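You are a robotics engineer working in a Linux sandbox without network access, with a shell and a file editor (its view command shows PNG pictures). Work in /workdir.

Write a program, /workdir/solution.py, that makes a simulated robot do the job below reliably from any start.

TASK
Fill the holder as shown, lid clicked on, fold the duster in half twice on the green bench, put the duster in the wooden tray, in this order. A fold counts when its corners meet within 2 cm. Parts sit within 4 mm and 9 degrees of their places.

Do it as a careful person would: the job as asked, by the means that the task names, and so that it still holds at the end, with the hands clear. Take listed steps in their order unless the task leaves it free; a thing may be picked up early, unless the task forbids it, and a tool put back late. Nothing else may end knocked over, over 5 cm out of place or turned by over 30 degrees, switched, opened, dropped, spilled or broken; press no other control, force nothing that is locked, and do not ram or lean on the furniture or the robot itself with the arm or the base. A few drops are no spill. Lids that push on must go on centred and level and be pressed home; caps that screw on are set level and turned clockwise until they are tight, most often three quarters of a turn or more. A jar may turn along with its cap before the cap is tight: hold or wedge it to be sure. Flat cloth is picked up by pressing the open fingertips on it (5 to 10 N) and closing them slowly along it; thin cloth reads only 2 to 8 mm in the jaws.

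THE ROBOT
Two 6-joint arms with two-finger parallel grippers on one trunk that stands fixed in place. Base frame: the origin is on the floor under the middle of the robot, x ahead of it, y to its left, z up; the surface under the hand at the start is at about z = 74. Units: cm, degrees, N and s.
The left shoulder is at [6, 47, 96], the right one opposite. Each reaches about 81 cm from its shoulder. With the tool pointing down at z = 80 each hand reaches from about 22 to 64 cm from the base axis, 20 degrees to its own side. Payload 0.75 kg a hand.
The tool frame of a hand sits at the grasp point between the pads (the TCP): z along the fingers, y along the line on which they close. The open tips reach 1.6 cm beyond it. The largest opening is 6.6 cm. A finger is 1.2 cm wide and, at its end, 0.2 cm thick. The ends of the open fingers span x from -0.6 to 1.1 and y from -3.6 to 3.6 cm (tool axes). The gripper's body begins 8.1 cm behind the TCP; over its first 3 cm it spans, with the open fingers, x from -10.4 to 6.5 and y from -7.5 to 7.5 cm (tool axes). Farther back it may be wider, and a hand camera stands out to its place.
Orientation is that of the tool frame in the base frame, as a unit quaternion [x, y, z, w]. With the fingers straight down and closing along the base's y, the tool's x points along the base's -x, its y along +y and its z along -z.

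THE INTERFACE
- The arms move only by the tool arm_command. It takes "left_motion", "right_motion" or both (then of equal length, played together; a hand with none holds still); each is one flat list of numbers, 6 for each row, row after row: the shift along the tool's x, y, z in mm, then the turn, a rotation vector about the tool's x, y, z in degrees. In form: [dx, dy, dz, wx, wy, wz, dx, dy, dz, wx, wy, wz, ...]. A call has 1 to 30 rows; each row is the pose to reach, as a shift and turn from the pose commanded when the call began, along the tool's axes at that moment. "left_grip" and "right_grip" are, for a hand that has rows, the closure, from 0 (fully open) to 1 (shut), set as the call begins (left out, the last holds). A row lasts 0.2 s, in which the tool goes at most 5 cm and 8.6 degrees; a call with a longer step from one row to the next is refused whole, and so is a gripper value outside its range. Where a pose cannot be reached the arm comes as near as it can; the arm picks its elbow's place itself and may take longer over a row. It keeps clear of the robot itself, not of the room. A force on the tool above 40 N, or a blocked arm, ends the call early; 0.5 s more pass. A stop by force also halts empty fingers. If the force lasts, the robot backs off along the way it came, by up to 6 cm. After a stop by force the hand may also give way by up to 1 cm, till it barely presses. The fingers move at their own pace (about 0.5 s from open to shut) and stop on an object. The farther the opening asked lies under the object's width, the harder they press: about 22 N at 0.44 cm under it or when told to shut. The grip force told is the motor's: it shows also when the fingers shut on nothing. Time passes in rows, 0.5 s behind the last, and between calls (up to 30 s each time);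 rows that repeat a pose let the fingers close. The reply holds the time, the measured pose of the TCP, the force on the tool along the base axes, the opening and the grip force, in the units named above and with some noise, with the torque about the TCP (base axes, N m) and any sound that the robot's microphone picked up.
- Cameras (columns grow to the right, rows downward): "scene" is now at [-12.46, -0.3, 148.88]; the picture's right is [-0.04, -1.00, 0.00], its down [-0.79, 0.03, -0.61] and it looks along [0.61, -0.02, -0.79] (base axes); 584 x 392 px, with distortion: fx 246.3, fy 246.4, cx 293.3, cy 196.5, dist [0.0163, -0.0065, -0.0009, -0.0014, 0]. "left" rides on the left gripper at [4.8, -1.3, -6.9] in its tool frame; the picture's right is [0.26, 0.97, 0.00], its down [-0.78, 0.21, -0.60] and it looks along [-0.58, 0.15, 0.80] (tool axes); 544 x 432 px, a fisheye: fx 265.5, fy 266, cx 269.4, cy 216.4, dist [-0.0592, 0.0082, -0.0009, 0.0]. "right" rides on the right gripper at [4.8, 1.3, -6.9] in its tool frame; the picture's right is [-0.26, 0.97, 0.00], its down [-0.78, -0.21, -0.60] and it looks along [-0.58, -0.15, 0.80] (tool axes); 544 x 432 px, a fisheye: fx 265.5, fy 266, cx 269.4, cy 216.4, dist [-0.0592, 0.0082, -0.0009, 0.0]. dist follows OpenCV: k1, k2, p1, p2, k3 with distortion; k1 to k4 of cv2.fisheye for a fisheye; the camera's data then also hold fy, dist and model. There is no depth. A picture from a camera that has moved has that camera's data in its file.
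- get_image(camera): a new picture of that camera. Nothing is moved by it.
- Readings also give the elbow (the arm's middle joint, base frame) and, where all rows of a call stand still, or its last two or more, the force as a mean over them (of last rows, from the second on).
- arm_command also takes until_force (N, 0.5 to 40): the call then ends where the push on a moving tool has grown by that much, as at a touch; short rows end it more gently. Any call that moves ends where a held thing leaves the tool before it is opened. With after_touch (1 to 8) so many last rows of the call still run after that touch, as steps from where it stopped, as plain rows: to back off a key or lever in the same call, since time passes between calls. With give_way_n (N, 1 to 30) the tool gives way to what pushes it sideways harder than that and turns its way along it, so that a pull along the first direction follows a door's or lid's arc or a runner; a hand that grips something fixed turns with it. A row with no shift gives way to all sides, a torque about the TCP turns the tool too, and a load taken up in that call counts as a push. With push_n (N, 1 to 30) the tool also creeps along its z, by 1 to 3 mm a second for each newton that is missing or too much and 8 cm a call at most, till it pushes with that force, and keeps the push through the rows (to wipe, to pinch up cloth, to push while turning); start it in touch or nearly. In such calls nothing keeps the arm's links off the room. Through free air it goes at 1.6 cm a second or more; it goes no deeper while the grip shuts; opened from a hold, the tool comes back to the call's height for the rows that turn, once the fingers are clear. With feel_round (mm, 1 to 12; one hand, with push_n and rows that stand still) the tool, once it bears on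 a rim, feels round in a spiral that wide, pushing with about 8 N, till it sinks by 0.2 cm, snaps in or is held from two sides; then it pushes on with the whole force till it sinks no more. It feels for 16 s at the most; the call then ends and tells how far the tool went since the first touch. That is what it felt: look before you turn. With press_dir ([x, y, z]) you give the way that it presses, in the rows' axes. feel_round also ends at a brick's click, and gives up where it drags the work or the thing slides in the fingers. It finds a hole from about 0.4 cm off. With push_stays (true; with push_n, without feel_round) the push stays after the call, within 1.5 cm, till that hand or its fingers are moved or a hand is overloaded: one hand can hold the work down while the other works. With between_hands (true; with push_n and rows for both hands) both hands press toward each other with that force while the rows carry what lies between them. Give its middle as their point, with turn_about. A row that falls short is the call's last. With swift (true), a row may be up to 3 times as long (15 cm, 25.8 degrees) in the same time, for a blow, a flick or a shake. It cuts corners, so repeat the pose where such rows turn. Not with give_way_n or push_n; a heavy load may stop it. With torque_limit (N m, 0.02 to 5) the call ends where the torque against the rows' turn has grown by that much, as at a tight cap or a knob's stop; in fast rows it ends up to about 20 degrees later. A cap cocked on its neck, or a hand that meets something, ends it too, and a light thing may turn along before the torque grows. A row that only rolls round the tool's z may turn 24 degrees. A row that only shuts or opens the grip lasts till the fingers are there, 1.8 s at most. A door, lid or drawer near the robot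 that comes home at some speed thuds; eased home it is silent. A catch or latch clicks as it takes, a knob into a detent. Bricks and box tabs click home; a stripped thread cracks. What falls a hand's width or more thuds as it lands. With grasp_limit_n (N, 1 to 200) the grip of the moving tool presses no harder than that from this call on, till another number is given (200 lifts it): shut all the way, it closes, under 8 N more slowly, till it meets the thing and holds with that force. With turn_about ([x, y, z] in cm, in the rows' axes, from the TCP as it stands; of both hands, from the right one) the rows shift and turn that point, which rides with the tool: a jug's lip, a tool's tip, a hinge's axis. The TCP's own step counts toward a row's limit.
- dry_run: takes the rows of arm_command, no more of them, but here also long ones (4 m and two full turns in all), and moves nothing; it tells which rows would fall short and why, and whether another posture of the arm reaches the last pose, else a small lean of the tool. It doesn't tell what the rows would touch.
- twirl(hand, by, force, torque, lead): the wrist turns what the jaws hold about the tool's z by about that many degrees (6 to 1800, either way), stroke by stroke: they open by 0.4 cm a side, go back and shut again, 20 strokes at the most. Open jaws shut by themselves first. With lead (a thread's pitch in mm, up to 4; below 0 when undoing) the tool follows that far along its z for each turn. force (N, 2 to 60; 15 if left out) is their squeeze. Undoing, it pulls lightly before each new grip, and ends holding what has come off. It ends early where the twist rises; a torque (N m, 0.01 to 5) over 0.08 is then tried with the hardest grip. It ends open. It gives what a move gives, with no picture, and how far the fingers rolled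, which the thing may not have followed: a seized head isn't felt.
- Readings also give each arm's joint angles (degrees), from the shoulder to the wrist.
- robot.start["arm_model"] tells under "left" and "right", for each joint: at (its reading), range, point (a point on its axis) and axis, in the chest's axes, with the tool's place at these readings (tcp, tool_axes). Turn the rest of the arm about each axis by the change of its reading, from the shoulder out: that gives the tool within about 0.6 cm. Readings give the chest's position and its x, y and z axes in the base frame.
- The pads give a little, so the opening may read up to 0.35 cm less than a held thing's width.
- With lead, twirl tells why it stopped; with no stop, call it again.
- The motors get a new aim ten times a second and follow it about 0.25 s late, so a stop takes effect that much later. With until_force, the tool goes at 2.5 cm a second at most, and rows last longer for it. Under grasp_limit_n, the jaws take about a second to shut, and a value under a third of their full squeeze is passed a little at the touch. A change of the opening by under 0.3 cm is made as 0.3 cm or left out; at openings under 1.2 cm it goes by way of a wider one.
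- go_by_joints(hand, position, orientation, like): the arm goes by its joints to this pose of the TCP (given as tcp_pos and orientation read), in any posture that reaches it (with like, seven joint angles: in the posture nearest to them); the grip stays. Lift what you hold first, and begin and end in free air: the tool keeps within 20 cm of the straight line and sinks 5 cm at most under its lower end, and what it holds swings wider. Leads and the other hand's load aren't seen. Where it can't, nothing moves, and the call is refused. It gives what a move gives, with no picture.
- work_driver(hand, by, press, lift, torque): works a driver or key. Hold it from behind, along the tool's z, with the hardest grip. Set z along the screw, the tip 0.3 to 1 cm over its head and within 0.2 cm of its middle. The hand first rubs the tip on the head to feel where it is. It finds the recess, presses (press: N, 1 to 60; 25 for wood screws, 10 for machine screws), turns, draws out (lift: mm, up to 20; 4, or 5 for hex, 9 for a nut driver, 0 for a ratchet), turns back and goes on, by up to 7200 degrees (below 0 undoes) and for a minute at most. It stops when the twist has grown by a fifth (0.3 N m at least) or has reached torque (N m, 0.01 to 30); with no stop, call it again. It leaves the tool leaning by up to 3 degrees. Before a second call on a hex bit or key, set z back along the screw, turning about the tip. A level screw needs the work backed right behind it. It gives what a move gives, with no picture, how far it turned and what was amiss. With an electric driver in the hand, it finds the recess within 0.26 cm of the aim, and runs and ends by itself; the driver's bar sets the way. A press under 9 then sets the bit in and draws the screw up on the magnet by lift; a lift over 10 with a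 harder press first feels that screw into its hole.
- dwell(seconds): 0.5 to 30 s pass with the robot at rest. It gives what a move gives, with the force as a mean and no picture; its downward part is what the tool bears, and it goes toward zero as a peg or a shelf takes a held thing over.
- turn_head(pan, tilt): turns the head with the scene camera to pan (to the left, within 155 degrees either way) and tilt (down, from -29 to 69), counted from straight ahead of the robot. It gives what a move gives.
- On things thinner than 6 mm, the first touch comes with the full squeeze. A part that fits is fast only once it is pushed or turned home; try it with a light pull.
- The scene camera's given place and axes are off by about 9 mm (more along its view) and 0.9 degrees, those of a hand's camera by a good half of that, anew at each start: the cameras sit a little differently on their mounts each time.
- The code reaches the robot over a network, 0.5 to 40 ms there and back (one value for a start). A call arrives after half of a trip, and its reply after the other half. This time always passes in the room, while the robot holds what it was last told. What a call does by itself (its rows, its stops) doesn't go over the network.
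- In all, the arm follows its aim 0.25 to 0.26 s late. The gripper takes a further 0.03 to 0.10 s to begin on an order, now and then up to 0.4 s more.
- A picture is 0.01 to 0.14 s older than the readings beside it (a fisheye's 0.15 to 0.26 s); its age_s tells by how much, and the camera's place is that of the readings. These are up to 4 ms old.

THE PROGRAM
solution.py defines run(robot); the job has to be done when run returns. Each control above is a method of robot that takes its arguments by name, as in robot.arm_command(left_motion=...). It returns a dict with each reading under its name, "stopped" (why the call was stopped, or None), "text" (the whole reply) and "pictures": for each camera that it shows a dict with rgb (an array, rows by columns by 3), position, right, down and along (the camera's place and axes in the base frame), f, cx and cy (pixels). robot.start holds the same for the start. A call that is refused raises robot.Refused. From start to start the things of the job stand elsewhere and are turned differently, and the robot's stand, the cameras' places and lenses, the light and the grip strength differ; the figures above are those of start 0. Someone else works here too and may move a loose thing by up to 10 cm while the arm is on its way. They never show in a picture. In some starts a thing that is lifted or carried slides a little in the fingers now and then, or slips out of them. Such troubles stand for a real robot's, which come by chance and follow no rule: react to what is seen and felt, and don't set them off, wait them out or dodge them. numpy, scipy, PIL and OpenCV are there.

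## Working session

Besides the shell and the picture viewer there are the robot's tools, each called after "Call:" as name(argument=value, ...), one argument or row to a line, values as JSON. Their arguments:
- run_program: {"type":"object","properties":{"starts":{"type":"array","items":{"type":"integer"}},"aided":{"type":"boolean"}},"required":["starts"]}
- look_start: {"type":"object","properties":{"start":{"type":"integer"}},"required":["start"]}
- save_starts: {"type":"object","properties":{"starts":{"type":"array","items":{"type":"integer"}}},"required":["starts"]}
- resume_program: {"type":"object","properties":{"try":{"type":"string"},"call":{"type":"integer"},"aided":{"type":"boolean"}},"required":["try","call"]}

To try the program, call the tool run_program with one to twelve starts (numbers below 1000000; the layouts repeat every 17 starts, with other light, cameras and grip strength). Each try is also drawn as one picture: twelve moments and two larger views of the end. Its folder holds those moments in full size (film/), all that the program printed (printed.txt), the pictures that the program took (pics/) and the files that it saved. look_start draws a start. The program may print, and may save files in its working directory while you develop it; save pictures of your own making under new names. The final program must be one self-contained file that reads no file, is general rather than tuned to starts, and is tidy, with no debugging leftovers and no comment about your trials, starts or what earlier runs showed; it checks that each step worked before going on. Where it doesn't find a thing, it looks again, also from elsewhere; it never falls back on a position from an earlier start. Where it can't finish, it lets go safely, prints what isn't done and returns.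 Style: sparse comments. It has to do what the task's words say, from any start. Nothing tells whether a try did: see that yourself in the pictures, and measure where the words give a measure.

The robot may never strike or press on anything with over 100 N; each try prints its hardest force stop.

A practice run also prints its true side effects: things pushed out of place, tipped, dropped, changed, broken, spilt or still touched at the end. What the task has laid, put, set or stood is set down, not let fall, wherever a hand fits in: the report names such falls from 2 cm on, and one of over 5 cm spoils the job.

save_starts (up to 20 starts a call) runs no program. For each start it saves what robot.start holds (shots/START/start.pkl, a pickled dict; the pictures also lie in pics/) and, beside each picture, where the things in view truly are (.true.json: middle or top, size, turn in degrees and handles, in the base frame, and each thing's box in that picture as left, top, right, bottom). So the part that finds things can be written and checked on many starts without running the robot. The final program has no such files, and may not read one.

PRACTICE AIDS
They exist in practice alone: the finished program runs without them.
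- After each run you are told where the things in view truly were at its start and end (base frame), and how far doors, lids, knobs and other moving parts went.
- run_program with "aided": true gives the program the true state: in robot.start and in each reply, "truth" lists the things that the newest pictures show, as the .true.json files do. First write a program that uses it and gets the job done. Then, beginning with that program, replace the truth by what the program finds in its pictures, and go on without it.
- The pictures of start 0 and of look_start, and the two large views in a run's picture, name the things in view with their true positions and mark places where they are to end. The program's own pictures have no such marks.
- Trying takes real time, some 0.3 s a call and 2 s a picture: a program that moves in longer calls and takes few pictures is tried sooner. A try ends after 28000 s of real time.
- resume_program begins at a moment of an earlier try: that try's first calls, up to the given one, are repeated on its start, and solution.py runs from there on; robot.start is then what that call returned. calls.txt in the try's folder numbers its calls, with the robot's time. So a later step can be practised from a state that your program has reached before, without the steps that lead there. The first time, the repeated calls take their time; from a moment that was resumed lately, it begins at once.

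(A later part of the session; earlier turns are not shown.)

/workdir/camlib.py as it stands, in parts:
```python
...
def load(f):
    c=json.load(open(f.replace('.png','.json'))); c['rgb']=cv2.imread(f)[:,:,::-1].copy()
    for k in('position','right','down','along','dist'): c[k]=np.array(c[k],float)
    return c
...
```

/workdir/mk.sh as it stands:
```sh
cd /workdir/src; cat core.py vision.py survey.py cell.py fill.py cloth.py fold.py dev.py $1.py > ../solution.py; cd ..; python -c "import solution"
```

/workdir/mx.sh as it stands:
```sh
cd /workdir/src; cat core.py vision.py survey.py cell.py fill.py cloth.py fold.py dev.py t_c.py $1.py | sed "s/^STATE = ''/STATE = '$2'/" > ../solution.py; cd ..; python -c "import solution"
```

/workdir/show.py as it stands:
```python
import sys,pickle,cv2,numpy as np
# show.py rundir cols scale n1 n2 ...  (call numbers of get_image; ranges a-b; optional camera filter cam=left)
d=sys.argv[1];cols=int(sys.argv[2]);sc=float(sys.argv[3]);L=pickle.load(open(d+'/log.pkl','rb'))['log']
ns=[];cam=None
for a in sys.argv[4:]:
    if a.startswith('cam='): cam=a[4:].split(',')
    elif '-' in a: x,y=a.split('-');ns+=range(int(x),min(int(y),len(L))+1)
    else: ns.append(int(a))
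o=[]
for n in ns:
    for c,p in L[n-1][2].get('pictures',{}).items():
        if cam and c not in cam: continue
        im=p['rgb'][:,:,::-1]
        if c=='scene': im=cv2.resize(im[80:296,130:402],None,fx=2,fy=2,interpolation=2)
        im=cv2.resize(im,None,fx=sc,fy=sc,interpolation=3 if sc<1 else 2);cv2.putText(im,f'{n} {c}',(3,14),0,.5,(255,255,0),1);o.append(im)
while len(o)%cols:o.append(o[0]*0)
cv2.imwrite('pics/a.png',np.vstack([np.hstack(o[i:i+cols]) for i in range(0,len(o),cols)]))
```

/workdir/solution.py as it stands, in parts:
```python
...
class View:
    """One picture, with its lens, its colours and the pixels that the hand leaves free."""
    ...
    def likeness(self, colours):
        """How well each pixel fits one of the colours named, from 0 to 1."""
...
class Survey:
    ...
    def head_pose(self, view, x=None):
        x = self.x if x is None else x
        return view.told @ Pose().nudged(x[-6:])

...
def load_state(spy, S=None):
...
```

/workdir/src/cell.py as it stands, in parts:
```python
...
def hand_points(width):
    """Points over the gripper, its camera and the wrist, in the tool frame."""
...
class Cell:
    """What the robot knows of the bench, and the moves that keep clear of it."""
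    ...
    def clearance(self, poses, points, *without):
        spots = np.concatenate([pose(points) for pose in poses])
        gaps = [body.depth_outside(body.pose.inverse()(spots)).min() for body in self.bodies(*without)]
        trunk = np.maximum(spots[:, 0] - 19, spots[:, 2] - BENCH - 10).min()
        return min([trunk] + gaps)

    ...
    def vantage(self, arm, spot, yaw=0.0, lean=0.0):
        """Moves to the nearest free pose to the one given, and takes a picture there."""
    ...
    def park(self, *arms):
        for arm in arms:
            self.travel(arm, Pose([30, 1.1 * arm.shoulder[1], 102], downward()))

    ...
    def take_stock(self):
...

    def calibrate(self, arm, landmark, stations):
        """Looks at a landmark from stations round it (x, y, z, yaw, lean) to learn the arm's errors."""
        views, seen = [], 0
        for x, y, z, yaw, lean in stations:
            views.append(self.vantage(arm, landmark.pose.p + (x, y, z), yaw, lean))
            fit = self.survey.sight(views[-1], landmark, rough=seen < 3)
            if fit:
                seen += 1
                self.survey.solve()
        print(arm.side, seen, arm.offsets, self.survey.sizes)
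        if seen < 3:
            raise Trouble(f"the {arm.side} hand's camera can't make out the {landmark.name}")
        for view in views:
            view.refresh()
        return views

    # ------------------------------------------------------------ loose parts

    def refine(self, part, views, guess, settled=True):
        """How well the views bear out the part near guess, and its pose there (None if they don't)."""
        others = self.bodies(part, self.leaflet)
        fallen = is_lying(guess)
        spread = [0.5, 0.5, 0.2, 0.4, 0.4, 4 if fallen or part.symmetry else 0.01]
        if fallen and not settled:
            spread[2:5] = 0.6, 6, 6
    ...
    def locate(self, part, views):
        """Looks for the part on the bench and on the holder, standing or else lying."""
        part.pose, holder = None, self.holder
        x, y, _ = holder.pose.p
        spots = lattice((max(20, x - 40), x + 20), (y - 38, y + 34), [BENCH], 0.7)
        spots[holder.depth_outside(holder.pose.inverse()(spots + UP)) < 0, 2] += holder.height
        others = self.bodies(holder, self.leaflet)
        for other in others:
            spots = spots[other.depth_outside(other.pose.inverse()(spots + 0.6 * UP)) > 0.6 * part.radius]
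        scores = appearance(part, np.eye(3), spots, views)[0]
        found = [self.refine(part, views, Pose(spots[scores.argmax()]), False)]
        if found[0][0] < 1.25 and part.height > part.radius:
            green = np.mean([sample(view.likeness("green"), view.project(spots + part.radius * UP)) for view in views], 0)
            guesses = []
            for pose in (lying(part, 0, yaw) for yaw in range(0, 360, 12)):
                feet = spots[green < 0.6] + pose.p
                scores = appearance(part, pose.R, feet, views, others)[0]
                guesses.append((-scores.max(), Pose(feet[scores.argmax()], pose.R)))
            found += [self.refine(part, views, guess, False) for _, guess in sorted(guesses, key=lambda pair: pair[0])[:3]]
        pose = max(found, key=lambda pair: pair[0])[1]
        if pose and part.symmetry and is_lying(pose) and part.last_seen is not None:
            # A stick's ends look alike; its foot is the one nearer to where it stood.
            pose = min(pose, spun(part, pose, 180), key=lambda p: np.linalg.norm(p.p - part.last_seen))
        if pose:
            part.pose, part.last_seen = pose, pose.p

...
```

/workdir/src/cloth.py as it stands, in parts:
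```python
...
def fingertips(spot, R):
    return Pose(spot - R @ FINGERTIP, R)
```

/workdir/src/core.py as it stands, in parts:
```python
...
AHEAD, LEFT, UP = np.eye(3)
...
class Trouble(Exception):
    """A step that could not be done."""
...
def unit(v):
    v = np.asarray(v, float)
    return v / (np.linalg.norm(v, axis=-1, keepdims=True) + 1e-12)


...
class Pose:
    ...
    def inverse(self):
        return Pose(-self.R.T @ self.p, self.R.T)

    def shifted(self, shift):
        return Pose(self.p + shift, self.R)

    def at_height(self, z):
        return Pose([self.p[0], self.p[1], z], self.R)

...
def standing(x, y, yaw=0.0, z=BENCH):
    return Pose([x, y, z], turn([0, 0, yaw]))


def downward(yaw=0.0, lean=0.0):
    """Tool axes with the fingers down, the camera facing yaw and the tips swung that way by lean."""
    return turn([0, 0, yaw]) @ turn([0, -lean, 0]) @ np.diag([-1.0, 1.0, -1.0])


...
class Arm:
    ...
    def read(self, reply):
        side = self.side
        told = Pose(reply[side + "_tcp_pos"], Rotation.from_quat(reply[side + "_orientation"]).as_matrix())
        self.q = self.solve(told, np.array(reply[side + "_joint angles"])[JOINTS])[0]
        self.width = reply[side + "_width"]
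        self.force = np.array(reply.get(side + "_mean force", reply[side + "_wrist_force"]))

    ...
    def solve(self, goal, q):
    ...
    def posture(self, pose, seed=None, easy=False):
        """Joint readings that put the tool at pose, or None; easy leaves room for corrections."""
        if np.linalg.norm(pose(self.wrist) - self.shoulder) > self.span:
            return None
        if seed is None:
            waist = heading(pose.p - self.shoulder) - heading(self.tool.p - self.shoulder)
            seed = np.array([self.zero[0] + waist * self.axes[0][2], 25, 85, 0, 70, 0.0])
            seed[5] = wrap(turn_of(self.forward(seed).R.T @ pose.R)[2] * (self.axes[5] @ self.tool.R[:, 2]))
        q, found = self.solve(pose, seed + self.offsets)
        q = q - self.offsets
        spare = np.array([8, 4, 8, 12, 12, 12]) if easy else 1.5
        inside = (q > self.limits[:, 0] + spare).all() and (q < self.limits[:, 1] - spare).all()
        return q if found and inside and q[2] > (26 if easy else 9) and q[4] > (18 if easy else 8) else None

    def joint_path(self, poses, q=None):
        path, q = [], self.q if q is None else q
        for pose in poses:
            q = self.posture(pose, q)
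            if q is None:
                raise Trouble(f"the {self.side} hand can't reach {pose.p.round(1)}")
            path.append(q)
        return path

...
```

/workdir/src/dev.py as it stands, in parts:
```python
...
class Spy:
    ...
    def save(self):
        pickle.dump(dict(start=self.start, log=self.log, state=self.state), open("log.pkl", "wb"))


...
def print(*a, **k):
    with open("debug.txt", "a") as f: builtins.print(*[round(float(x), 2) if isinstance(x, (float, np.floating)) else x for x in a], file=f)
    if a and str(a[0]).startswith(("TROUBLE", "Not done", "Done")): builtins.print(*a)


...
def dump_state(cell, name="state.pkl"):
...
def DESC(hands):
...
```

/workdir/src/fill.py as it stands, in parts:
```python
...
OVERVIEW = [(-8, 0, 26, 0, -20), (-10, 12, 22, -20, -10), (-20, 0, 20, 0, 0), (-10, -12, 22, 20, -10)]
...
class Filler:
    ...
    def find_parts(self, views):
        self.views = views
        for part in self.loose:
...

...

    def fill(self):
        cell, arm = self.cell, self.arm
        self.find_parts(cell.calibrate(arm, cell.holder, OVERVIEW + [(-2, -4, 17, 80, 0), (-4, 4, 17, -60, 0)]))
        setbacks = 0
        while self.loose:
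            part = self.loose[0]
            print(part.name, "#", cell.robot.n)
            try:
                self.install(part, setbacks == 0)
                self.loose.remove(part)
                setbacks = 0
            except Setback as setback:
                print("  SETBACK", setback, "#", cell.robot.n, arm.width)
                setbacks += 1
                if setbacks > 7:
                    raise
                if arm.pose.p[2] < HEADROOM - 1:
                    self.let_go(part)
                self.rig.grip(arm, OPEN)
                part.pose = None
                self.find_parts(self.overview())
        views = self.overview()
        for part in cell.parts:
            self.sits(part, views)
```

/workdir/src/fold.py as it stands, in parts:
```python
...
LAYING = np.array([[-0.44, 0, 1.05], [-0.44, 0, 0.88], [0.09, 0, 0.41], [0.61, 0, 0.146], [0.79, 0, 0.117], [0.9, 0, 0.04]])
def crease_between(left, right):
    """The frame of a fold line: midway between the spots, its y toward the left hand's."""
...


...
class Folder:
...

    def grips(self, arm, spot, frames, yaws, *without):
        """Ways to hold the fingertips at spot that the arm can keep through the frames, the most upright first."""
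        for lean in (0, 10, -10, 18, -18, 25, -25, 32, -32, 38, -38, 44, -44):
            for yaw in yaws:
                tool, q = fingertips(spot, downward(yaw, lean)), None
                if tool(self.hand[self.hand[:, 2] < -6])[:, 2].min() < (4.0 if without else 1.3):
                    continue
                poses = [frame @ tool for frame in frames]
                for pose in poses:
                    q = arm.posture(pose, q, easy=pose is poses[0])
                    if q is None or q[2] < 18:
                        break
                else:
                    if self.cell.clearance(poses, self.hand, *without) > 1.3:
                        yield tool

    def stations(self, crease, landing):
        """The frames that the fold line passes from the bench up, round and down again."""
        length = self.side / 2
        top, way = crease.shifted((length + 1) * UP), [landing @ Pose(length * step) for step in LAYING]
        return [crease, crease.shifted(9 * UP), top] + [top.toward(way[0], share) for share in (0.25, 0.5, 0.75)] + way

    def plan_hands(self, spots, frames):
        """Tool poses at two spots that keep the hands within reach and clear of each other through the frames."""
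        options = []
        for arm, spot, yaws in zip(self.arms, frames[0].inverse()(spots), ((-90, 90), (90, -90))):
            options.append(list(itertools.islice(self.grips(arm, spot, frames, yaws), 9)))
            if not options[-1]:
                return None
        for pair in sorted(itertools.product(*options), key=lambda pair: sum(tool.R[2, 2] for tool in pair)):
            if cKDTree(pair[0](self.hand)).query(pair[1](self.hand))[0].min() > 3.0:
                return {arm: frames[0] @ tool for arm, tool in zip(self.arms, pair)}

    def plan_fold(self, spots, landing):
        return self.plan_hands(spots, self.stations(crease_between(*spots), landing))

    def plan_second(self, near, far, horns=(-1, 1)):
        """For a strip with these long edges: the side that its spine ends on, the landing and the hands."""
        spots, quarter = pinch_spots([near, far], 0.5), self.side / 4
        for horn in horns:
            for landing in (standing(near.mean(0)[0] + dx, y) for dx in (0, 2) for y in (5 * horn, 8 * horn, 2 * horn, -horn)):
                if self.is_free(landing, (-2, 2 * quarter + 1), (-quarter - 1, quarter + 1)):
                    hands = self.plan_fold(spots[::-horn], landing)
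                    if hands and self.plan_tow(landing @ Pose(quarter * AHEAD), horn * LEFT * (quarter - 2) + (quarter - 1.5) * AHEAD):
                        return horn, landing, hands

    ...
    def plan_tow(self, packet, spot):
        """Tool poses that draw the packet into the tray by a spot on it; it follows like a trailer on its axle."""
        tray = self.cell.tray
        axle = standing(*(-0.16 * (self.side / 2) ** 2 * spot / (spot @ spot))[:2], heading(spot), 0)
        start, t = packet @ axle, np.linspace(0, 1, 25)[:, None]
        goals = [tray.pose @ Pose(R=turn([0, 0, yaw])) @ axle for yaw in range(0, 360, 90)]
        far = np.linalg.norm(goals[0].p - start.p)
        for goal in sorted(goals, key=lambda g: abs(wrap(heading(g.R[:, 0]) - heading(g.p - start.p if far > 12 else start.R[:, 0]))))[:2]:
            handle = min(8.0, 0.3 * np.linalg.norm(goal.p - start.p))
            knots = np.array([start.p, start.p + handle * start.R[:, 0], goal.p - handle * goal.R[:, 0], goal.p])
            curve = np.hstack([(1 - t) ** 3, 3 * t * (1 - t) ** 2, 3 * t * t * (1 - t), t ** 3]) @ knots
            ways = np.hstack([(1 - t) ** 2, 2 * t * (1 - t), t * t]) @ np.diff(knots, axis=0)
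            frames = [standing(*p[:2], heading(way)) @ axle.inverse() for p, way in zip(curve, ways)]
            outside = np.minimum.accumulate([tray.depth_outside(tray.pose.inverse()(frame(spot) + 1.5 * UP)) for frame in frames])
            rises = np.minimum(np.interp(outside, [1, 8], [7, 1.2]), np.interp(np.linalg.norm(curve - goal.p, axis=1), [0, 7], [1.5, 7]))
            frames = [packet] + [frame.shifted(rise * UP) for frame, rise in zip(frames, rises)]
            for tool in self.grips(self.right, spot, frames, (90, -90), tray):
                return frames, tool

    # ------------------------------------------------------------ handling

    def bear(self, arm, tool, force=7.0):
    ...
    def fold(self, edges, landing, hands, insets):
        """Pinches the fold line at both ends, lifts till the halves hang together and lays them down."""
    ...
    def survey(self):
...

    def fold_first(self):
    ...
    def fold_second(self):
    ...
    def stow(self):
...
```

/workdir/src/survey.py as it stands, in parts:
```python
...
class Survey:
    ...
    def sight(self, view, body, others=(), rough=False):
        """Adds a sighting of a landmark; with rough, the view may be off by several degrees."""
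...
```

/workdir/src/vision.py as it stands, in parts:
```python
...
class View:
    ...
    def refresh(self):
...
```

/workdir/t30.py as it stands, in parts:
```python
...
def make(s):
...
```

```bash
cd /workdir; python - <<'E'
s=open('src/fold.py').read()
old=s[s.index("                poses = [frame @ tool for frame in frames]\n"):s.index("    def stations")]
new='''                poses = [frame @ tool for frame in frames]
                if arm.keeps_to(poses) and self.cell.clearance(poses, self.hand, *without) > 1.3:
                    yield tool

'''
s=s.replace(old,new).replace("tool, q = fingertips(spot, downward(yaw, lean)), None","tool = fingertips(spot, downward(yaw, lean))")
open('src/fold.py','w').write(s)
s=open('src/core.py').read()
s=s.replace('''    def joint_path(self''','''    def keeps_to(self, poses):
        """Whether the arm can go through the poses with something to spare."""
        if max(np.linalg.norm(pose(self.wrist) - self.shoulder) for pose in poses) > self.span - 0.75:
            return False
        q = self.posture(poses[0], easy=True)
        for pose in poses[1:]:
            q = q if q is None else self.posture(pose, q)
        return q is not None

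    def joint_path(self''')
open('src/core.py','w').write(s)
E
sh mk.sh t_fill; cat > t35.py <<'E'
from t30 import *
f,c,C=make(14); c.tray.pose=standing(50,-60); c.holder.pose=standing(55,60); c.parts=[]
f.is_free=lambda *a:True; f.plan_tow=lambda *a:True
a=c.rig.left; print(a.span,a.wrist)
half=17.15; t0=time.time()
for x in np.arange(26,38,1.5):
    row=[]
    for y in np.arange(-14,7,2.):
        r=f.plan_second(*(standing(x,y)([[dx,half,0],[dx,-half,0]]) for dx in (0.5,half)),(-1,))
        row.append('   ---  ' if not r else '%2d,%3d,%d'%(*[d[1] for d in DESC(r[2])],-r[1].p[1]))
    print(x,' '.join(row))
print(time.time()-t0)
E
timeout 500 python -u t35.py
```

```text
60.58450050745431 [ -0.     0.   -19.97]
26.0    ---      ---      ---      ---      ---      ---      ---      ---      ---      ---      ---  
27.5    ---      ---      ---      ---      ---      ---      ---      ---      ---      ---      ---  
29.0    ---      ---      ---   25,  0,5 25,  0,5 25,  0,5    ---      ---      ---      ---      ---  
30.5    ---      ---      ---   25,  0,5 25,  0,5 32, 10,5 32, 10,5    ---      ---      ---      ---  
32.0    ---      ---      ---   32,  0,5 32, 10,5 32, 10,5 44, 18,5    ---      ---      ---      ---  
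33.5    ---      ---      ---   32, 10,5 32, 10,5 44, 18,8 44, 18,8    ---      ---      ---      ---  
35.0    ---      ---      ---      ---   32, 10,5 44, 18,8    ---      ---      ---      ---      ---  
36.5    ---      ---      ---      ---      ---      ---      ---      ---      ---      ---      ---  
88.69295144081116
```

```bash
cd /workdir; python - <<'E'
s=open('src/fold.py').read()
old=s[s.index("    def grips("):s.index("    def stations")]
new='''    def grips(self, arm, spot, frames, yaws, *without):
        """Ways to hold the fingertips at spot that the arm can keep through the frames, the most upright first."""
        body = self.hand[self.hand[:, 2] < -6]
        for lean, yaw in itertools.product((0, 10, -10, 18, -18, 25, -25, 32, -32, 38, -38, 44, -44), yaws):
            tool = fingertips(spot, downward(yaw, lean))
            poses = [frame @ tool for frame in frames]
            if tool(body)[:, 2].min() > (4.0 if without else 1.3) and arm.spans(poses) and \\
                    all(self.cell.clearance([pose], self.hand, *without) > 1.3 for pose in poses) and arm.keeps_to(poses):
                yield tool

'''
s=s.replace(old,new)
old=s[s.index("    def plan_hands("):s.index("    def plan_fold")]
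new='''    def plan_hands(self, spots, frames):
        """Tool poses at two spots that keep the hands within reach and clear of each other through the frames."""
        options = [self.grips(*row) for row in zip(self.arms, frames[0].inverse()(spots), [frames] * 2, ((-90, 90), (90, -90)))]
        firsts = [next(choices, None) for choices in options]
        if not all(firsts):
            return None
        options = [[first, *itertools.islice(choices, 8)] for first, choices in zip(firsts, options)]
        for pair in sorted(itertools.product(*options), key=lambda pair: sum(tool.R[2, 2] for tool in pair)):
            if cKDTree(pair[0](self.hand)).query(pair[1](self.hand), distance_upper_bound=3.0)[0].min() > 3.0:
                return {arm: frames[0] @ tool for arm, tool in zip(self.arms, pair)}

'''
s=s.replace(old,new)
s=s.replace("""        top, way = crease.shifted((length + 1) * UP), [landing @ Pose(length * step) for step in LAYING]
        return [crease, crease.shifted(9 * UP), top]""","""        top, way = crease.shifted((length + 1) * UP - 2 * AHEAD), [landing @ Pose(length * step) for step in LAYING]
        return [crease, crease.shifted(9 * UP), top]""")
s=s.replace("""        for horn in horns:
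            for landing in""","""        for horn in horns:
            if not self.plan_hands(spots[::-horn], [crease_between(*spots[::-horn])]):
                continue
            for landing in""")
open('src/fold.py','w').write(s)
s=open('src/core.py').read()
old=s[s.index("    def keeps_to("):s.index("    def joint_path(self")]
new='''    def spans(self, poses, spare=0.75):
        return all(np.linalg.norm(pose(self.wrist) - self.shoulder) < self.span - spare for pose in poses)

    def keeps_to(self, poses):
        """Whether the arm can go through the poses without changing its posture."""
        q = None
        for pose in poses:
            q = self.posture(pose, q)
            if q is None or np.abs(q - self.limits.mean(1))[-1] > np.ptp(self.limits[-1]) / 2 - 10:
                return False
        return True

'''
s=s.replace(old,new)
s=s.replace("""        if np.linalg.norm(pose(self.wrist) - self.shoulder) > self.span:
""","""        if not self.spans([pose], 0.0):
""")
open('src/core.py','w').write(s)
E
sh mk.sh t_fill; timeout 200 python -u t35.py; timeout 350 python -u t30.py 0 5 13 14 15 16 3
```

```text
60.58450050745431 [ -0.     0.   -19.97]
26.0    ---      ---      ---      ---      ---      ---      ---      ---      ---      ---      ---  
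27.5    ---      ---      ---      ---      ---      ---      ---      ---      ---      ---      ---  
29.0    ---      ---      ---   18,-10,5 18,-10,5 25,  0,5    ---      ---      ---      ---      ---  
30.5    ---      ---      ---   25,  0,5 25,  0,5 25,  0,5    ---      ---      ---      ---      ---  
32.0    ---      ---      ---   25,  0,5 25,  0,5 32, 10,5 32, 10,5    ---      ---      ---      ---  
33.5    ---      ---      ---   32,  0,5 32, 10,5 32, 10,5 44, 18,8    ---      ---      ---      ---  
35.0    ---      ---      ---   32,  0,5 32, 10,5 32, 10,5    ---      ---      ---      ---      ---  
36.5    ---      ---      ---   38, 10,8 38, 10,8    ---      ---      ---      ---      ---      ---  
13.33358383178711
0 [55. 31.] shift [0. 0.] land [32.5 -2.5] [(-90, 0), (90, 0)] | horn -1 [33. -5.] [(0, 32), (0, 10)] tow [(90, 0)] -15 47s
5 [60. 16.] shift [0. 0.] land [32.5 -8.5] [(-91, 38), (89, 0)] | horn -1 [33. -8.] [(0, 32), (0, 0)] tow [(90, 0)] -7 20s
13 [55. 41.] the duster lies where the hands can't fold it 46s
14 [55. 31.] shift [0. 0.] land [29.5 -4. ] [(-91, 0), (89, 0)] | horn -1 [30. -5.] [(0, 25), (0, 0)] tow [(90, 0)] 12 4s
15 [60. 26.] shift [0. 0.] land [32.5 -5.5] [(-92, 10), (88, 0)] | horn -1 [33. -5.] [(0, 25), (0, 0)] tow [(90, 0)] 18 2s
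16 [55. 26.] shift [0. 0.] land [29.5 -5.5] [(-90, 0), (90, 0)] | horn -1 [30. -5.] [(0, 25), (0, 0)] tow [(90, 0)] -9 2s
3 [50. 36.] shift [0. 0.] land [29.5 -4. ] [(-84, 0), (96, 0)] | horn -1 [30. -5.] [(0, 25), (0, 0)] tow [(90, 0)] 15 19s
```

```bash
cd /workdir; python - <<'E'
s=open('src/fold.py').read()
s=s.replace("(4.0 if without else 1.3)","1.3")
s=s.replace("""            for tool in self.grips(self.right, spot, frames, (90, -90), tray):
                return frames, tool
""","""            for tool in self.grips(self.right, spot, frames, (90, -90), tray):
                points = tray.pose.inverse()(np.concatenate([(frame @ tool)(hand_points(3.3)) for frame in frames]))
                if (np.abs(np.abs(points[points[:, 2] < tray.height + 0.8, :2]).max(1) - tray.half[0] + 0.35) > 1.0).all():
                    return frames, tool
""")
s=s.replace("""        top, way = crease.shifted((length + 1) * UP - 2 * AHEAD), [landing @ Pose(length * step) for step in LAYING]
        return [crease, crease.shifted(9 * UP), top]""","""        way = [landing @ Pose(length * step) for step in LAYING]
        top = crease.shifted(4 * unit((way[0].p - crease.p) * (1, 1, 0))).at_height(way[0].p[2])
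        return [crease, crease.shifted(6 * UP), top]""")
open('src/fold.py','w').write(s)
E
sh mk.sh t_fill; sed -i 's/np.arange(26,38,1.5)/np.arange(27.5,38,1.5)/; s/np.arange(-14,7,2.)/np.arange(-11,2,1.)/' t35.py; timeout 200 python -u t35.py; timeout 350 python -u t30.py 0 13
```

```text
60.58450050745431 [ -0.     0.   -19.97]
27.5    ---      ---      ---      ---      ---      ---      ---      ---      ---      ---      ---      ---      ---  
29.0    ---   25,  0,5 18,-10,5 18,-10,5 18,-10,5 18,-10,5 18,-10,5 25,  0,5 25,  0,5 25,  0,5 25,  0,5    ---      ---  
30.5    ---      ---   18,-10,5 18,-10,5 18,-10,5 18,-10,5 25,  0,5 25,  0,5 25,  0,5    ---      ---      ---      ---  
32.0    ---      ---   25,  0,5 18,-10,5 25,  0,5 25,  0,5 25,  0,5 25,  0,5 32, 10,5 32, 10,5    ---      ---      ---  
33.5    ---      ---   32,  0,5 25,  0,5 25,  0,5 25,  0,5 25,  0,5 32, 10,5 32, 10,5 32, 10,5    ---      ---      ---  
35.0    ---      ---      ---   25,  0,5 25,  0,5 32, 10,5 32, 10,5 32, 10,5 32, 10,5    ---      ---      ---      ---  
36.5    ---      ---      ---   38, 10,8 38, 10,8 38, 10,8 38, 10,8    ---      ---      ---      ---      ---      ---  
21.121851682662964
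0 [55. 31.] shift [0. 0.] land [32.5 -2.5] [(-90, 0), (90, 0)] | horn -1 [33. -5.] [(0, 32), (0, 10)] tow [(90, 0)] -15 17s
13 [55. 41.] shift [0. 0.] land [29.5  3.5] [(-93, 0), (87, 0)] | horn 1 [30.  2.] [(0, 0), (0, 25)] tow [(90, 38)] -168 14s
```

```bash
cd /workdir; python - <<'E'
s=open('src/cell.py').read()
old=s[s.index("    def calibrate("):s.index("    # ------------------------------------------------------------ loose parts")]
new='''    def calibrate(self, arm, own, other):
        """Learns the arm's errors from looks at its own landmark and at the other arm's."""
        views, seen = [], 0
        for landmark, stations in (own, other):
            for x, y, z, yaw, lean in stations:
                views.append(self.vantage(arm, landmark.pose.p + (x, y, z), yaw, lean))
                if self.survey.sight(views[-1], landmark, rough=seen < 3):
                    seen += 1
                    self.survey.solve()
            if seen < 3:
                raise Trouble(f"the {arm.side} hand's camera can't make out the {landmark.name}")
        print(arm.side, seen, arm.offsets, self.survey.sizes.round(1))
        for view in views:
            view.refresh()
        return views

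'''
s=s.replace(old,new)
s=s.replace("""        pose = max(found, key=lambda pair: pair[0])[1]
""","""        pose = max(found, key=lambda pair: pair[0] * bool(pair[1]))[1]
""")
open('src/cell.py','w').write(s)
s=open('src/fill.py').read()
s=s.replace("""        self.find_parts(cell.calibrate(arm, cell.holder, OVERVIEW + [(-2, -4, 17, 80, 0), (-4, 4, 17, -60, 0)]))
""","""        self.find_parts(views)
""").replace("    def fill(self):","    def fill(self, views):")
open('src/fill.py','w').write(s)
E
cat > src/main.py <<'E'


# ---------------------------------------------------------------- the job

# Where a hand looks from: x, y and z from the landmark, yaw and lean.
RIGHT_AT_TRAY = [(-4, 0, 26, 0, -10), (-4, 10, 22, -40, 0), (-4, -10, 22, 40, 0), (0, 4, 20, -90, 0), (-16, 0, 16, 0, 15), (-4, 18, 16, -80, 20)]
RIGHT_AT_HOLDER = [(-8, -24, 16, 80, 25), (-16, -20, 18, 50, 25)]
LEFT_AT_HOLDER = OVERVIEW + [(-2, -4, 17, 80, 0), (-4, 4, 17, -60, 0)]
LEFT_AT_TRAY = [(-8, 30, 18, -80, 25)]


def prepare(cell):
    rig = cell.rig
    cell.take_stock()
    cell.calibrate(rig.right, (cell.tray, RIGHT_AT_TRAY), (cell.holder, RIGHT_AT_HOLDER))
    cell.park(rig.right)
    return cell.calibrate(rig.left, (cell.holder, LEFT_AT_HOLDER), (cell.tray, LEFT_AT_TRAY))[:len(LEFT_AT_HOLDER)]
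E
cat > src/t_all.py <<'E'


def run(robot):
    spy = Spy(robot); t0 = time.time()
    try:
        cell = Cell(spy)
        views = prepare(cell)
        Filler(cell).fill(views)
        cell.park(cell.rig.left)
        dump_state(cell, 'filled.pkl'); print('time', time.time() - t0)
        f = Folder(cell)
        f.fold_first(); dump_state(cell, 'f1.pkl')
        f.fold_second(); dump_state(cell, 'f2.pkl')
        f.stow()
    except Trouble as e:
        print("TROUBLE", e)
    finally:
        print('time', time.time() - t0)
        spy.save()
E
sed -i 's/fold.py dev.py/fold.py main.py dev.py/' mk.sh mx.sh; sh mk.sh t_all
```

```text
(no output)
```

Call:
run_program(
  starts=[4,6,13],
  aided=true,
)

```text
start 4: the program ran to its end; ended at 436 s after 246 calls; force stops 0; side effects: none; picture: runs/044_start4/film.png
truly, at the start (base frame, cm): polish tin middle [45.1, 20.2, 76.1], turned 174.0 degrees; lemon oil bottle middle [28.2, 36.7, 78.7], turned 114.0 degrees; round wax brush middle [55.0, 48.4, 79.6], turned 48.0 degrees; pale filler stick middle [42.3, 38.7, 77.1], turned -110.0 degrees; dark filler stick middle [47.3, 27.7, 77.1], turned 65.0 degrees; red lid middle [36.2, 23.6, 74.6], turned 104.0 degrees; duster middle [43.7, -6.0, 74.0], its own corners [[26.7, 12.4, 74.1], [25.7, -22.0, 74.1], [59.9, -23.5, 74.1], [60.7, 10.7, 74.1]], 100% lying open; green bench top [65.0, -3.0, 74.0], turned -90.0 degrees; wooden tray top [55.1, -39.1, 74.5], turned -94.0 degrees
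truly, at the end (base frame, cm): polish tin middle [55.1, 38.5, 77.1], turned -134.0 degrees; lemon oil bottle middle [55.0, 31.8, 79.7], turned 164.0 degrees; round wax brush middle [55.1, 26.4, 80.6], turned 99.0 degrees; pale filler stick middle [53.0, 21.6, 78.1], turned -91.0 degrees; dark filler stick middle [57.0, 21.6, 78.1], turned 90.0 degrees; red lid middle [55.1, 38.5, 78.8], turned 154.0 degrees; duster middle [37.5, -5.2, 74.1], its own corners [[29.4, 12.7, 74.2], [29.2, -21.7, 74.2], [29.5, -22.2, 74.1], [30.0, 12.0, 74.1]], 53% lying open; green bench top [65.0, -3.0, 74.0], turned -90.0 degrees; wooden tray top [55.1, -39.1, 74.5], turned -94.0 degrees; wooden tray middle [55.1, -39.1, 75.5], turned -94.0 degrees
state filled.pkl 211
state f1.pkl 242
TROUBLE the right hand can't reach [46.5 -5.5 86.4]

start 6: the program ran to its end; ended at 471 s after 252 calls; force stops 0; side effects: none; picture: runs/044_start6/film.png
truly, at the start (base frame, cm): polish tin middle [36.8, 20.0, 76.1], turned -139.0 degrees; lemon oil bottle middle [41.1, 50.0, 78.7], turned -65.0 degrees; round wax brush middle [36.8, 40.2, 79.6], turned -2.0 degrees; pale filler stick middle [35.2, 29.8, 77.1], turned 56.0 degrees; dark filler stick middle [26.9, 17.9, 77.1], turned 130.0 degrees; red lid middle [44.6, 35.4, 74.6], turned -28.0 degrees; duster middle [49.3, -4.4, 74.0], its own corners [[32.7, 14.3, 74.1], [31.0, -20.0, 74.1], [65.1, -22.3, 74.1], [66.8, 12.0, 74.1]], 100% lying open; green bench top [65.0, -3.0, 74.0], turned -90.0 degrees; wooden tray top [52.8, -41.4, 74.5], turned -63.0 degrees; wooden tray middle [52.8, -41.4, 75.5], turned -63.0 degrees
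truly, at the end (base frame, cm): polish tin middle [55.1, 38.6, 77.1], turned -89.0 degrees; lemon oil bottle middle [55.1, 31.8, 79.7], turned -15.0 degrees; round wax brush middle [55.1, 26.4, 80.6], turned 46.0 degrees; pale filler stick middle [53.0, 21.6, 78.1], turned 90.0 degrees; dark filler stick middle [57.1, 21.6, 78.1], turned 180.0 degrees; red lid middle [55.1, 38.6, 78.8], turned 32.0 degrees; duster middle [37.7, -5.4, 74.1], its own corners [[29.6, 12.6, 74.2], [29.3, -21.8, 74.2], [29.5, -22.4, 74.1], [30.2, 11.9, 74.1]], 53% lying open; green bench top [65.0, -3.0, 74.0], turned -90.0 degrees; wooden tray top [52.8, -41.4, 74.5], turned -63.0 degrees; wooden tray middle [52.8, -41.4, 75.5], turned -63.0 degrees
state filled.pkl 214
state f1.pkl 248
TROUBLE the right hand can't reach [46.5 -5.8 86.4]

start 13: the program crashed; ended at 605 s after 311 calls; force stops 0; side effects: duster is still touched; picture: runs/044_start13/film.png
truly, at the start (base frame, cm): polish tin middle [45.0, 33.1, 76.1], turned -153.0 degrees; lemon oil bottle middle [44.9, 61.3, 78.7], turned 135.0 degrees; round wax brush middle [48.6, 40.9, 79.6], turned -35.0 degrees; pale filler stick middle [49.1, 54.9, 77.1], turned -142.0 degrees; dark filler stick middle [36.3, 27.8, 77.1], turned -67.0 degrees; red lid middle [33.7, 49.2, 74.6], turned 39.0 degrees; duster middle [43.5, 4.9, 74.0], its own corners [[26.9, 23.7, 74.1], [25.1, -10.6, 74.1], [59.2, -13.1, 74.1], [61.0, 21.2, 74.1]], 100% lying open; green bench top [65.0, 7.0, 74.0], turned -90.0 degrees; wooden tray top [48.6, -33.5, 74.5], turned -78.0 degrees; wooden tray middle [48.6, -33.5, 75.5], turned -78.0 degrees
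truly, at the end (base frame, cm): polish tin middle [55.1, 48.7, 77.1], turned -69.0 degrees; lemon oil bottle middle [55.0, 41.9, 79.7], turned 145.0 degrees; round wax brush middle [55.1, 36.3, 80.6], turned 15.0 degrees; pale filler stick middle [53.0, 31.6, 78.1], turned -90.0 degrees; dark filler stick middle [57.1, 31.7, 78.1], turned 0.0 degrees; red lid middle [55.1, 48.7, 78.8], turned 88.0 degrees; duster middle [36.8, 4.1, 74.5], its own corners [[27.7, 19.3, 74.2], [29.1, -10.4, 74.2], [29.2, -11.2, 74.1], [28.5, 19.1, 74.1]], 45% lying open; green bench top [65.0, 7.0, 74.0], turned -90.0 degrees; wooden tray top [48.6, -33.5, 74.5], turned -78.0 degrees; wooden tray middle [48.6, -33.5, 75.5], turned -78.0 degrees
state filled.pkl 262
state f1.pkl 294
Traceback (most recent call last):
  File "solution.py", line 1903, in run
    f.fold_second(); dump_state(cell, 'f2.pkl')
    ~~~~~~~~~~~~~^^
  File "solution.py", line 1751, in fold_second
    self.fold([corners[:2], corners[2:]][::-self.horn], landing, hands, [(1.2, 2.0, -0.35), (INSET, 6.5, -0.1)][::-self.horn])
    ~~~~~~~~~^^^^^^^^^^^^^^^^^^^^^^^^^^^^^^^^^^^^^^^^^^^^^^^^^^^^^^^^^^^^^^^^^^^^^^^^^^^^^^^^^^^^^^^^^^^^^^^^^^^^^^^^^^^^^^^^^
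  File "solution.py", line 1715, in fold
    self.halves(crease)
    ~~~~~~~~~~~^^^^^^^^
  File "solution.py", line 1684, in halves
    outline = Outline(self.cell.look(arm))
  File "solution.py", line 1448, in __init__
    columns, rows = np.vstack(cv2.findContours(mask, cv2.RETR_EXTERNAL, cv2.CHAIN_APPROX_NONE)[0])[:, 0].T
                    ~~~~~~~~~^^^^^^^^^^^^^^^^^^^^^^^^^^^^^^^^^^^^^^^^^^^^^^^^^^^^^^^^^^^^^^^^^^^^^
ValueError: need at least one array to concatenate
```

```bash
cd /workdir; cat > dbg.sh <<'E'
# dbg.sh run-prefix : cloth part and setbacks
for d in /workdir/runs/$1*; do echo "== $d"; awk '/^time/{f=1} f||/SETBACK|TROUBLE|^left|^right/' $d/debug.txt | cut -c1-${W:-190}; done
E
sh dbg.sh 044
```

```text
== /workdir/runs/044_start13
right 8 [ 0.9   0.12 -0.1  -1.73  0.06  0.14] [0.4 0.8 0.6 0.4 0.5 0.9 1.  0.8 1.  6.5]
left 7 [-0.94 -0.03 -0.34  3.49 -1.2  -2.45] [0.4 0.5 0.6 0.4 0.5 0.9 1.  0.8 1.2 6.5 1.5 1.  0.8 1.  1.6 1.2 0.4]
  SETBACK the tin is not held as it should be # 53 0.0
  SETBACK the parts no longer stand where they stood # 92 6.6
time 434.23
264 outline [[27.8, 23.2], [25.5, -10.8], [59.0, -13.2], [61.2, 20.2]] area 1183 ext 33.6 33.8
    true [[26.9,23.7],[25.1,-10.6],[59.2,-13.1],[61.0,21.2]] top 74.2 w 2.21 6.6 pairs 34.2 all 49.0
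landings [array([29.5,  3.5]), array([29.5,  5. ]), array([29.5,  6.5])]
plan [0. 0. 0.] [29.5  3.5 74. ] [(-94, 0), (86, 0)]
  left ends [27.5  20.38 61.55 18.11] 34.13 spot [44.52 19.16]
  right ends [ 59.59 -10.65  25.56  -8.38] 34.11 spot [ 42.51 -10.41]
   bear 1 [0.01 0.11 0.12] tilt 0.08 F [-1.17  1.6  10.33]
   bear 1 [-0.03 -0.07  0.03] tilt -0.12 F [1.06 0.43 7.52]
280 pinched [[29.2,23.7],[27.0,-10.6],[56.9,-13.1],[58.9,21.2]] top 75.6 w 0.3 0.23 pairs 30.0 all 46.1
  halves [array([14.38, 14.71]), array([14.82, 14.65])]
  halves [array([12.09, 12.62]), array([12.57,  1.41])]
288 hanging [[21.4,22.0,76.8],[21.4,-12.4,76.7],[21.7,-13.0,76.8],[21.5,21.2,77.1]] top 93.6 w 0.2 0.23 pairs 0.9 all 35.0
295 outline [[29.2, 21.0], [30.0, -13.2], [46.8, -13.0], [46.8, 20.5]] area 611 ext 17.1 33.9
    true [[28.9,21.9,74.2],[29.1,-12.5,74.2],[29.4,-13.0],[29.5,21.2]] top 75.5 w 3.3 3.33 pairs 0.9 all 34.9
plan 1 [29.62  2.   74.  ] [(0, 0), (0, 25)]
  left ends [ 40.37  20.75  40.13 -13.01] 33.76 spot [43.57  3.75]
  right ends [ 31.5  -13.12  31.75  21.5 ] 34.63 spot [29.83  3.85]
   bear 0 [0.01 0.09 0.14] tilt 0.11 F [-0.97  0.42  6.98]
   bear 0 [0.07 0.08 0.31] tilt 0.15 F [-1.19 -0.34  8.26]
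308 pinched [[28.3,19.6,74.2],[28.9,-10.2,74.2],[29.1,-11.0],[29.0,19.2]] top 76.5 w 0.53 0.23 pairs 0.8 all 30.6
time 596.65
== /workdir/runs/044_start4
right 8 [-0.79 -0.66  0.81  1.84 -1.41  1.3 ] [0.4 0.7 1.1 1.3 1.5 0.9 1.5 0.8 1.9 1. ]
left 7 [-0.47 -0.03 -0.13  0.45  0.19  2.18] [0.4 0.6 1.2 1.3 1.4 0.9 1.4 0.8 2.  1.3 1.  0.7 0.8 0.6 0.7 1.1 1.2]
time 307.59
213 outline [[27.2, 12.5], [25.8, -21.2], [59.5, -23.2], [60.8, 10.5]] area 1184 ext 33.7 33.8
    true [[26.7,12.4],[25.7,-22.0],[59.9,-23.5],[60.7,10.7]] top 74.2 w 2.21 6.59 pairs 34.2 all 48.9
landings [array([29.5, -5.5]), array([29.5, -4. ]), array([31. , -5.5])]
plan [0. 0. 0.] [29.5 -5.5 74. ] [(-92, 0), (88, 0)]
  left ends [26.63  9.71 61.12  8.3 ] 34.53 spot [43.86  8.66]
  right ends [ 60.18 -20.46  26.01 -19.07] 34.2 spot [ 43.06 -20.84]
   bear 2 [-0.05 -0.04  0.26] tilt -0.05 F [-0.73  0.48  7.53]
   bear 0 [0.06 0.   0.23] tilt -0.18 F [ 0.49  0.2  11.13]
228 pinched [[28.6,12.4],[27.7,-22.0],[57.8,-23.3],[58.4,11.1]] top 75.7 w 0.22 0.3 pairs 30.1 all 46.1
  halves [array([14.73, 14.81]), array([14.95, 14.82])]
  halves [array([12.77, 12.98]), array([12.78, 12.82])]
236 hanging [[21.4,12.6,76.6],[21.4,-21.7,76.7],[22.1,-22.3,76.9],[21.5,11.7,77.0]] top 93.6 w 0.22 0.24 pairs 1.0 all 34.9
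243 outline [[30.0, 12.8], [29.2, -21.2], [46.8, -22.2], [47.2, 11.2]] area 605 ext 17.4 33.8
    true [[29.4,12.7,74.2],[29.2,-21.7,74.2],[29.5,-22.2],[30.0,12.0]] top 75.4 w 3.32 3.35 pairs 0.9 all 34.9
plan -1 [29.62 -5.   74.  ] [(-4, 10), (-4, -10)]
TROUBLE the right hand can't reach [46.5 -5.5 86.4]
time 401.76
== /workdir/runs/044_start6
right 8 [-0.74 -0.93  1.12  3.32 -1.12 -1.15] [0.4 0.4 1.3 0.9 1.5 1.  1.  1.4 1.3 1.2]
left 7 [-0.25  0.07 -0.22  0.06 -0.18 -3.22] [0.7 0.7 1.4 0.9 1.4 0.9 1.1 1.2 1.5 1.6 1.2 0.6 1.6 1.6 0.9 1.8 2. ]
time 345.07
216 outline [[33.0, 14.2], [30.8, -19.5], [65.5, -21.8], [67.2, 11.2]] area 1202 ext 34.6 33.4
    true [[32.7,14.3],[31.0,-20.0],[65.1,-22.3],[66.8,12.0]] top 74.2 w 2.2 6.6 pairs 34.2 all 48.9
landings [array([29.5, -5.5]), array([29.5, -4. ]), array([28. , -5.5])]
plan [0. 0. 0.] [29.5 -5.5 74. ] [(-93, 0), (87, 0)]
  left ends [32.75 11.29 66.93  9.24] 34.24 spot [49.84 10.26]
  right ends [ 65.42 -19.16  31.31 -17.11] 34.18 spot [ 48.3  -19.23]
   bear 0 [0.01 0.11 0.16] tilt -0.21 F [-2.64  3.06  7.64]
   bear 0 [-0.09  0.01  0.18] tilt 0.06 F [0.86 0.49 6.85]
234 pinched [[34.9,14.3],[33.1,-20.1],[62.9,-22.3],[64.6,12.1]] top 75.7 w 0.19 0.19 pairs 29.9 all 46.1
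  halves [array([14.44, 14.64]), array([14.91, 14.88])]
  halves [array([12.38, 12.83]), array([12.74,  1.68])]
242 hanging [[21.7,12.4,76.7],[21.3,-21.9,77.2],[22.1,-22.5,77.3],[21.7,11.6,77.0]] top 94.1 w 0.19 0.19 pairs 1.0 all 34.9
249 outline [[30.0, 12.5], [29.2, -21.8], [46.5, -22.8], [47.5, 11.0]] area 615 ext 17.4 34.0
    true [[29.6,12.6,74.2],[29.3,-21.8,74.2],[29.5,-22.4],[30.2,11.9]] top 75.5 w 3.29 3.29 pairs 0.9 all 35.0
plan -1 [29.62 -5.   74.  ] [(-4, 10), (-4, -10)]
TROUBLE the right hand can't reach [46.5 -5.8 86.4]
time 445.66
```

```bash
cd /workdir; python show.py runs/044_start13 4 0.62 280-311 cam=left,right; for s in 4 6 13; do cp runs/044_start$s/filled.pkl states/$s.pkl; done
```

```text
(no output)
```

View /workdir/pics/a.png

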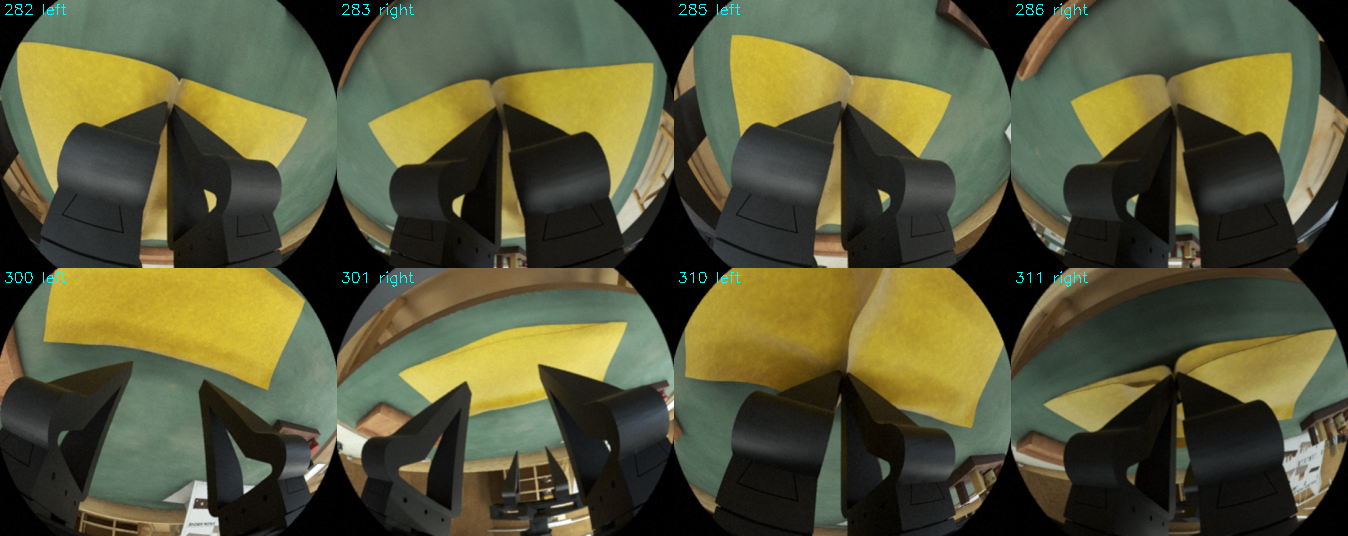

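```bash
cd /workdir; cat > t36.py <<'E'
import pickle,numpy as np,sys,cv2,solution
from solution import *
from builtins import print
def views(d,state=None):
    D=pickle.load(open(d+'/log.pkl','rb'))
    class Fake: pass
    S=D['state'] or pickle.load(open(d+'/filled.pkl','rb'))
    spy=Fake(); spy.start=D['start']; cell=load_state(spy,S)
    for i,(n,kw,r) in enumerate(D['log']):
        if n=='get_image':
            c=kw['camera']; arm={'left':cell.rig.left,'right':cell.rig.right}.get(c)
            def mk():
                v=View(r['pictures'][c],arm)
                if not arm: v.pose=cell.survey.head_pose(v)
                return v
            yield i+1,c,mk,r,cell
        elif 'left_tcp_pos' in r:
            for a in cell.rig.arms: a.read(r)
if __name__=='__main__':
  o=[]
  for d,ns in (('runs/044_start13',(264,286,300,301,310,311)),('runs/043_start14',(9,36,39)),('runs/044_start4',(213,234,243))):
    for n,c,mk,r,cell in views(d):
        if n in ns:
            v=mk(); t=v.tones
            im=np.dstack([np.clip(t[...,1]*160,0,255),np.clip(t[...,1]*160,0,255)*0+v.likeness('yellow')*255,np.clip(t[...,0]*400,0,255)]).astype(np.uint8)
            y=(v.likeness('yellow')>0.5)&(t[...,1]>0.45)&(v.free>0)
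            print(d[-8:],n,c,np.percentile(t[y],[5,50,95],axis=0).T.round(2).tolist())
            g=np.clip((t[...,1]-0.6*t[...,0])*200+40,0,255).astype(np.uint8)
            o.append(cv2.resize(cv2.applyColorMap(g,cv2.COLORMAP_TURBO),(340,270)))
  cv2.imwrite('pics/a.png',np.vstack([np.hstack(o[i:i+4]) for i in range(0,12,4)]))
E
python t36.py
```

```text
_start13 264 scene [[0.28, 0.3, 0.31], [0.63, 0.84, 0.93], [0.38, 0.43, 0.45]]
_start13 286 right [[0.29, 0.32, 0.35], [0.52, 0.81, 0.94], [0.16, 0.32, 0.39]]
_start13 300 left [[0.28, 0.32, 0.36], [0.77, 0.98, 1.04], [0.16, 0.31, 0.41]]
_start13 301 right [[0.26, 0.28, 0.32], [0.47, 0.62, 0.84], [0.19, 0.33, 0.39]]
_start13 310 left [[0.29, 0.35, 0.43], [0.56, 0.84, 1.02], [-0.1, 0.3, 0.46]]
_start13 311 right [[0.27, 0.31, 0.35], [0.46, 0.53, 0.72], [-0.04, 0.22, 0.34]]
_start14 9 right [[0.28, 0.29, 0.35], [0.56, 0.85, 1.03], [0.21, 0.36, 0.4]]
_start14 36 right [[0.3, 0.31, 0.38], [0.63, 0.9, 1.03], [0.17, 0.38, 0.44]]
_start14 39 scene [[0.29, 0.3, 0.36], [0.51, 0.79, 0.98], [0.21, 0.34, 0.37]]
4_start4 213 scene [[0.28, 0.29, 0.3], [0.62, 0.77, 0.87], [0.34, 0.37, 0.38]]
4_start4 234 right [[0.29, 0.31, 0.33], [0.53, 0.8, 0.92], [0.22, 0.34, 0.39]]
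4_start4 243 scene [[0.27, 0.29, 0.3], [0.6, 0.82, 0.92], [0.31, 0.35, 0.37]]
```

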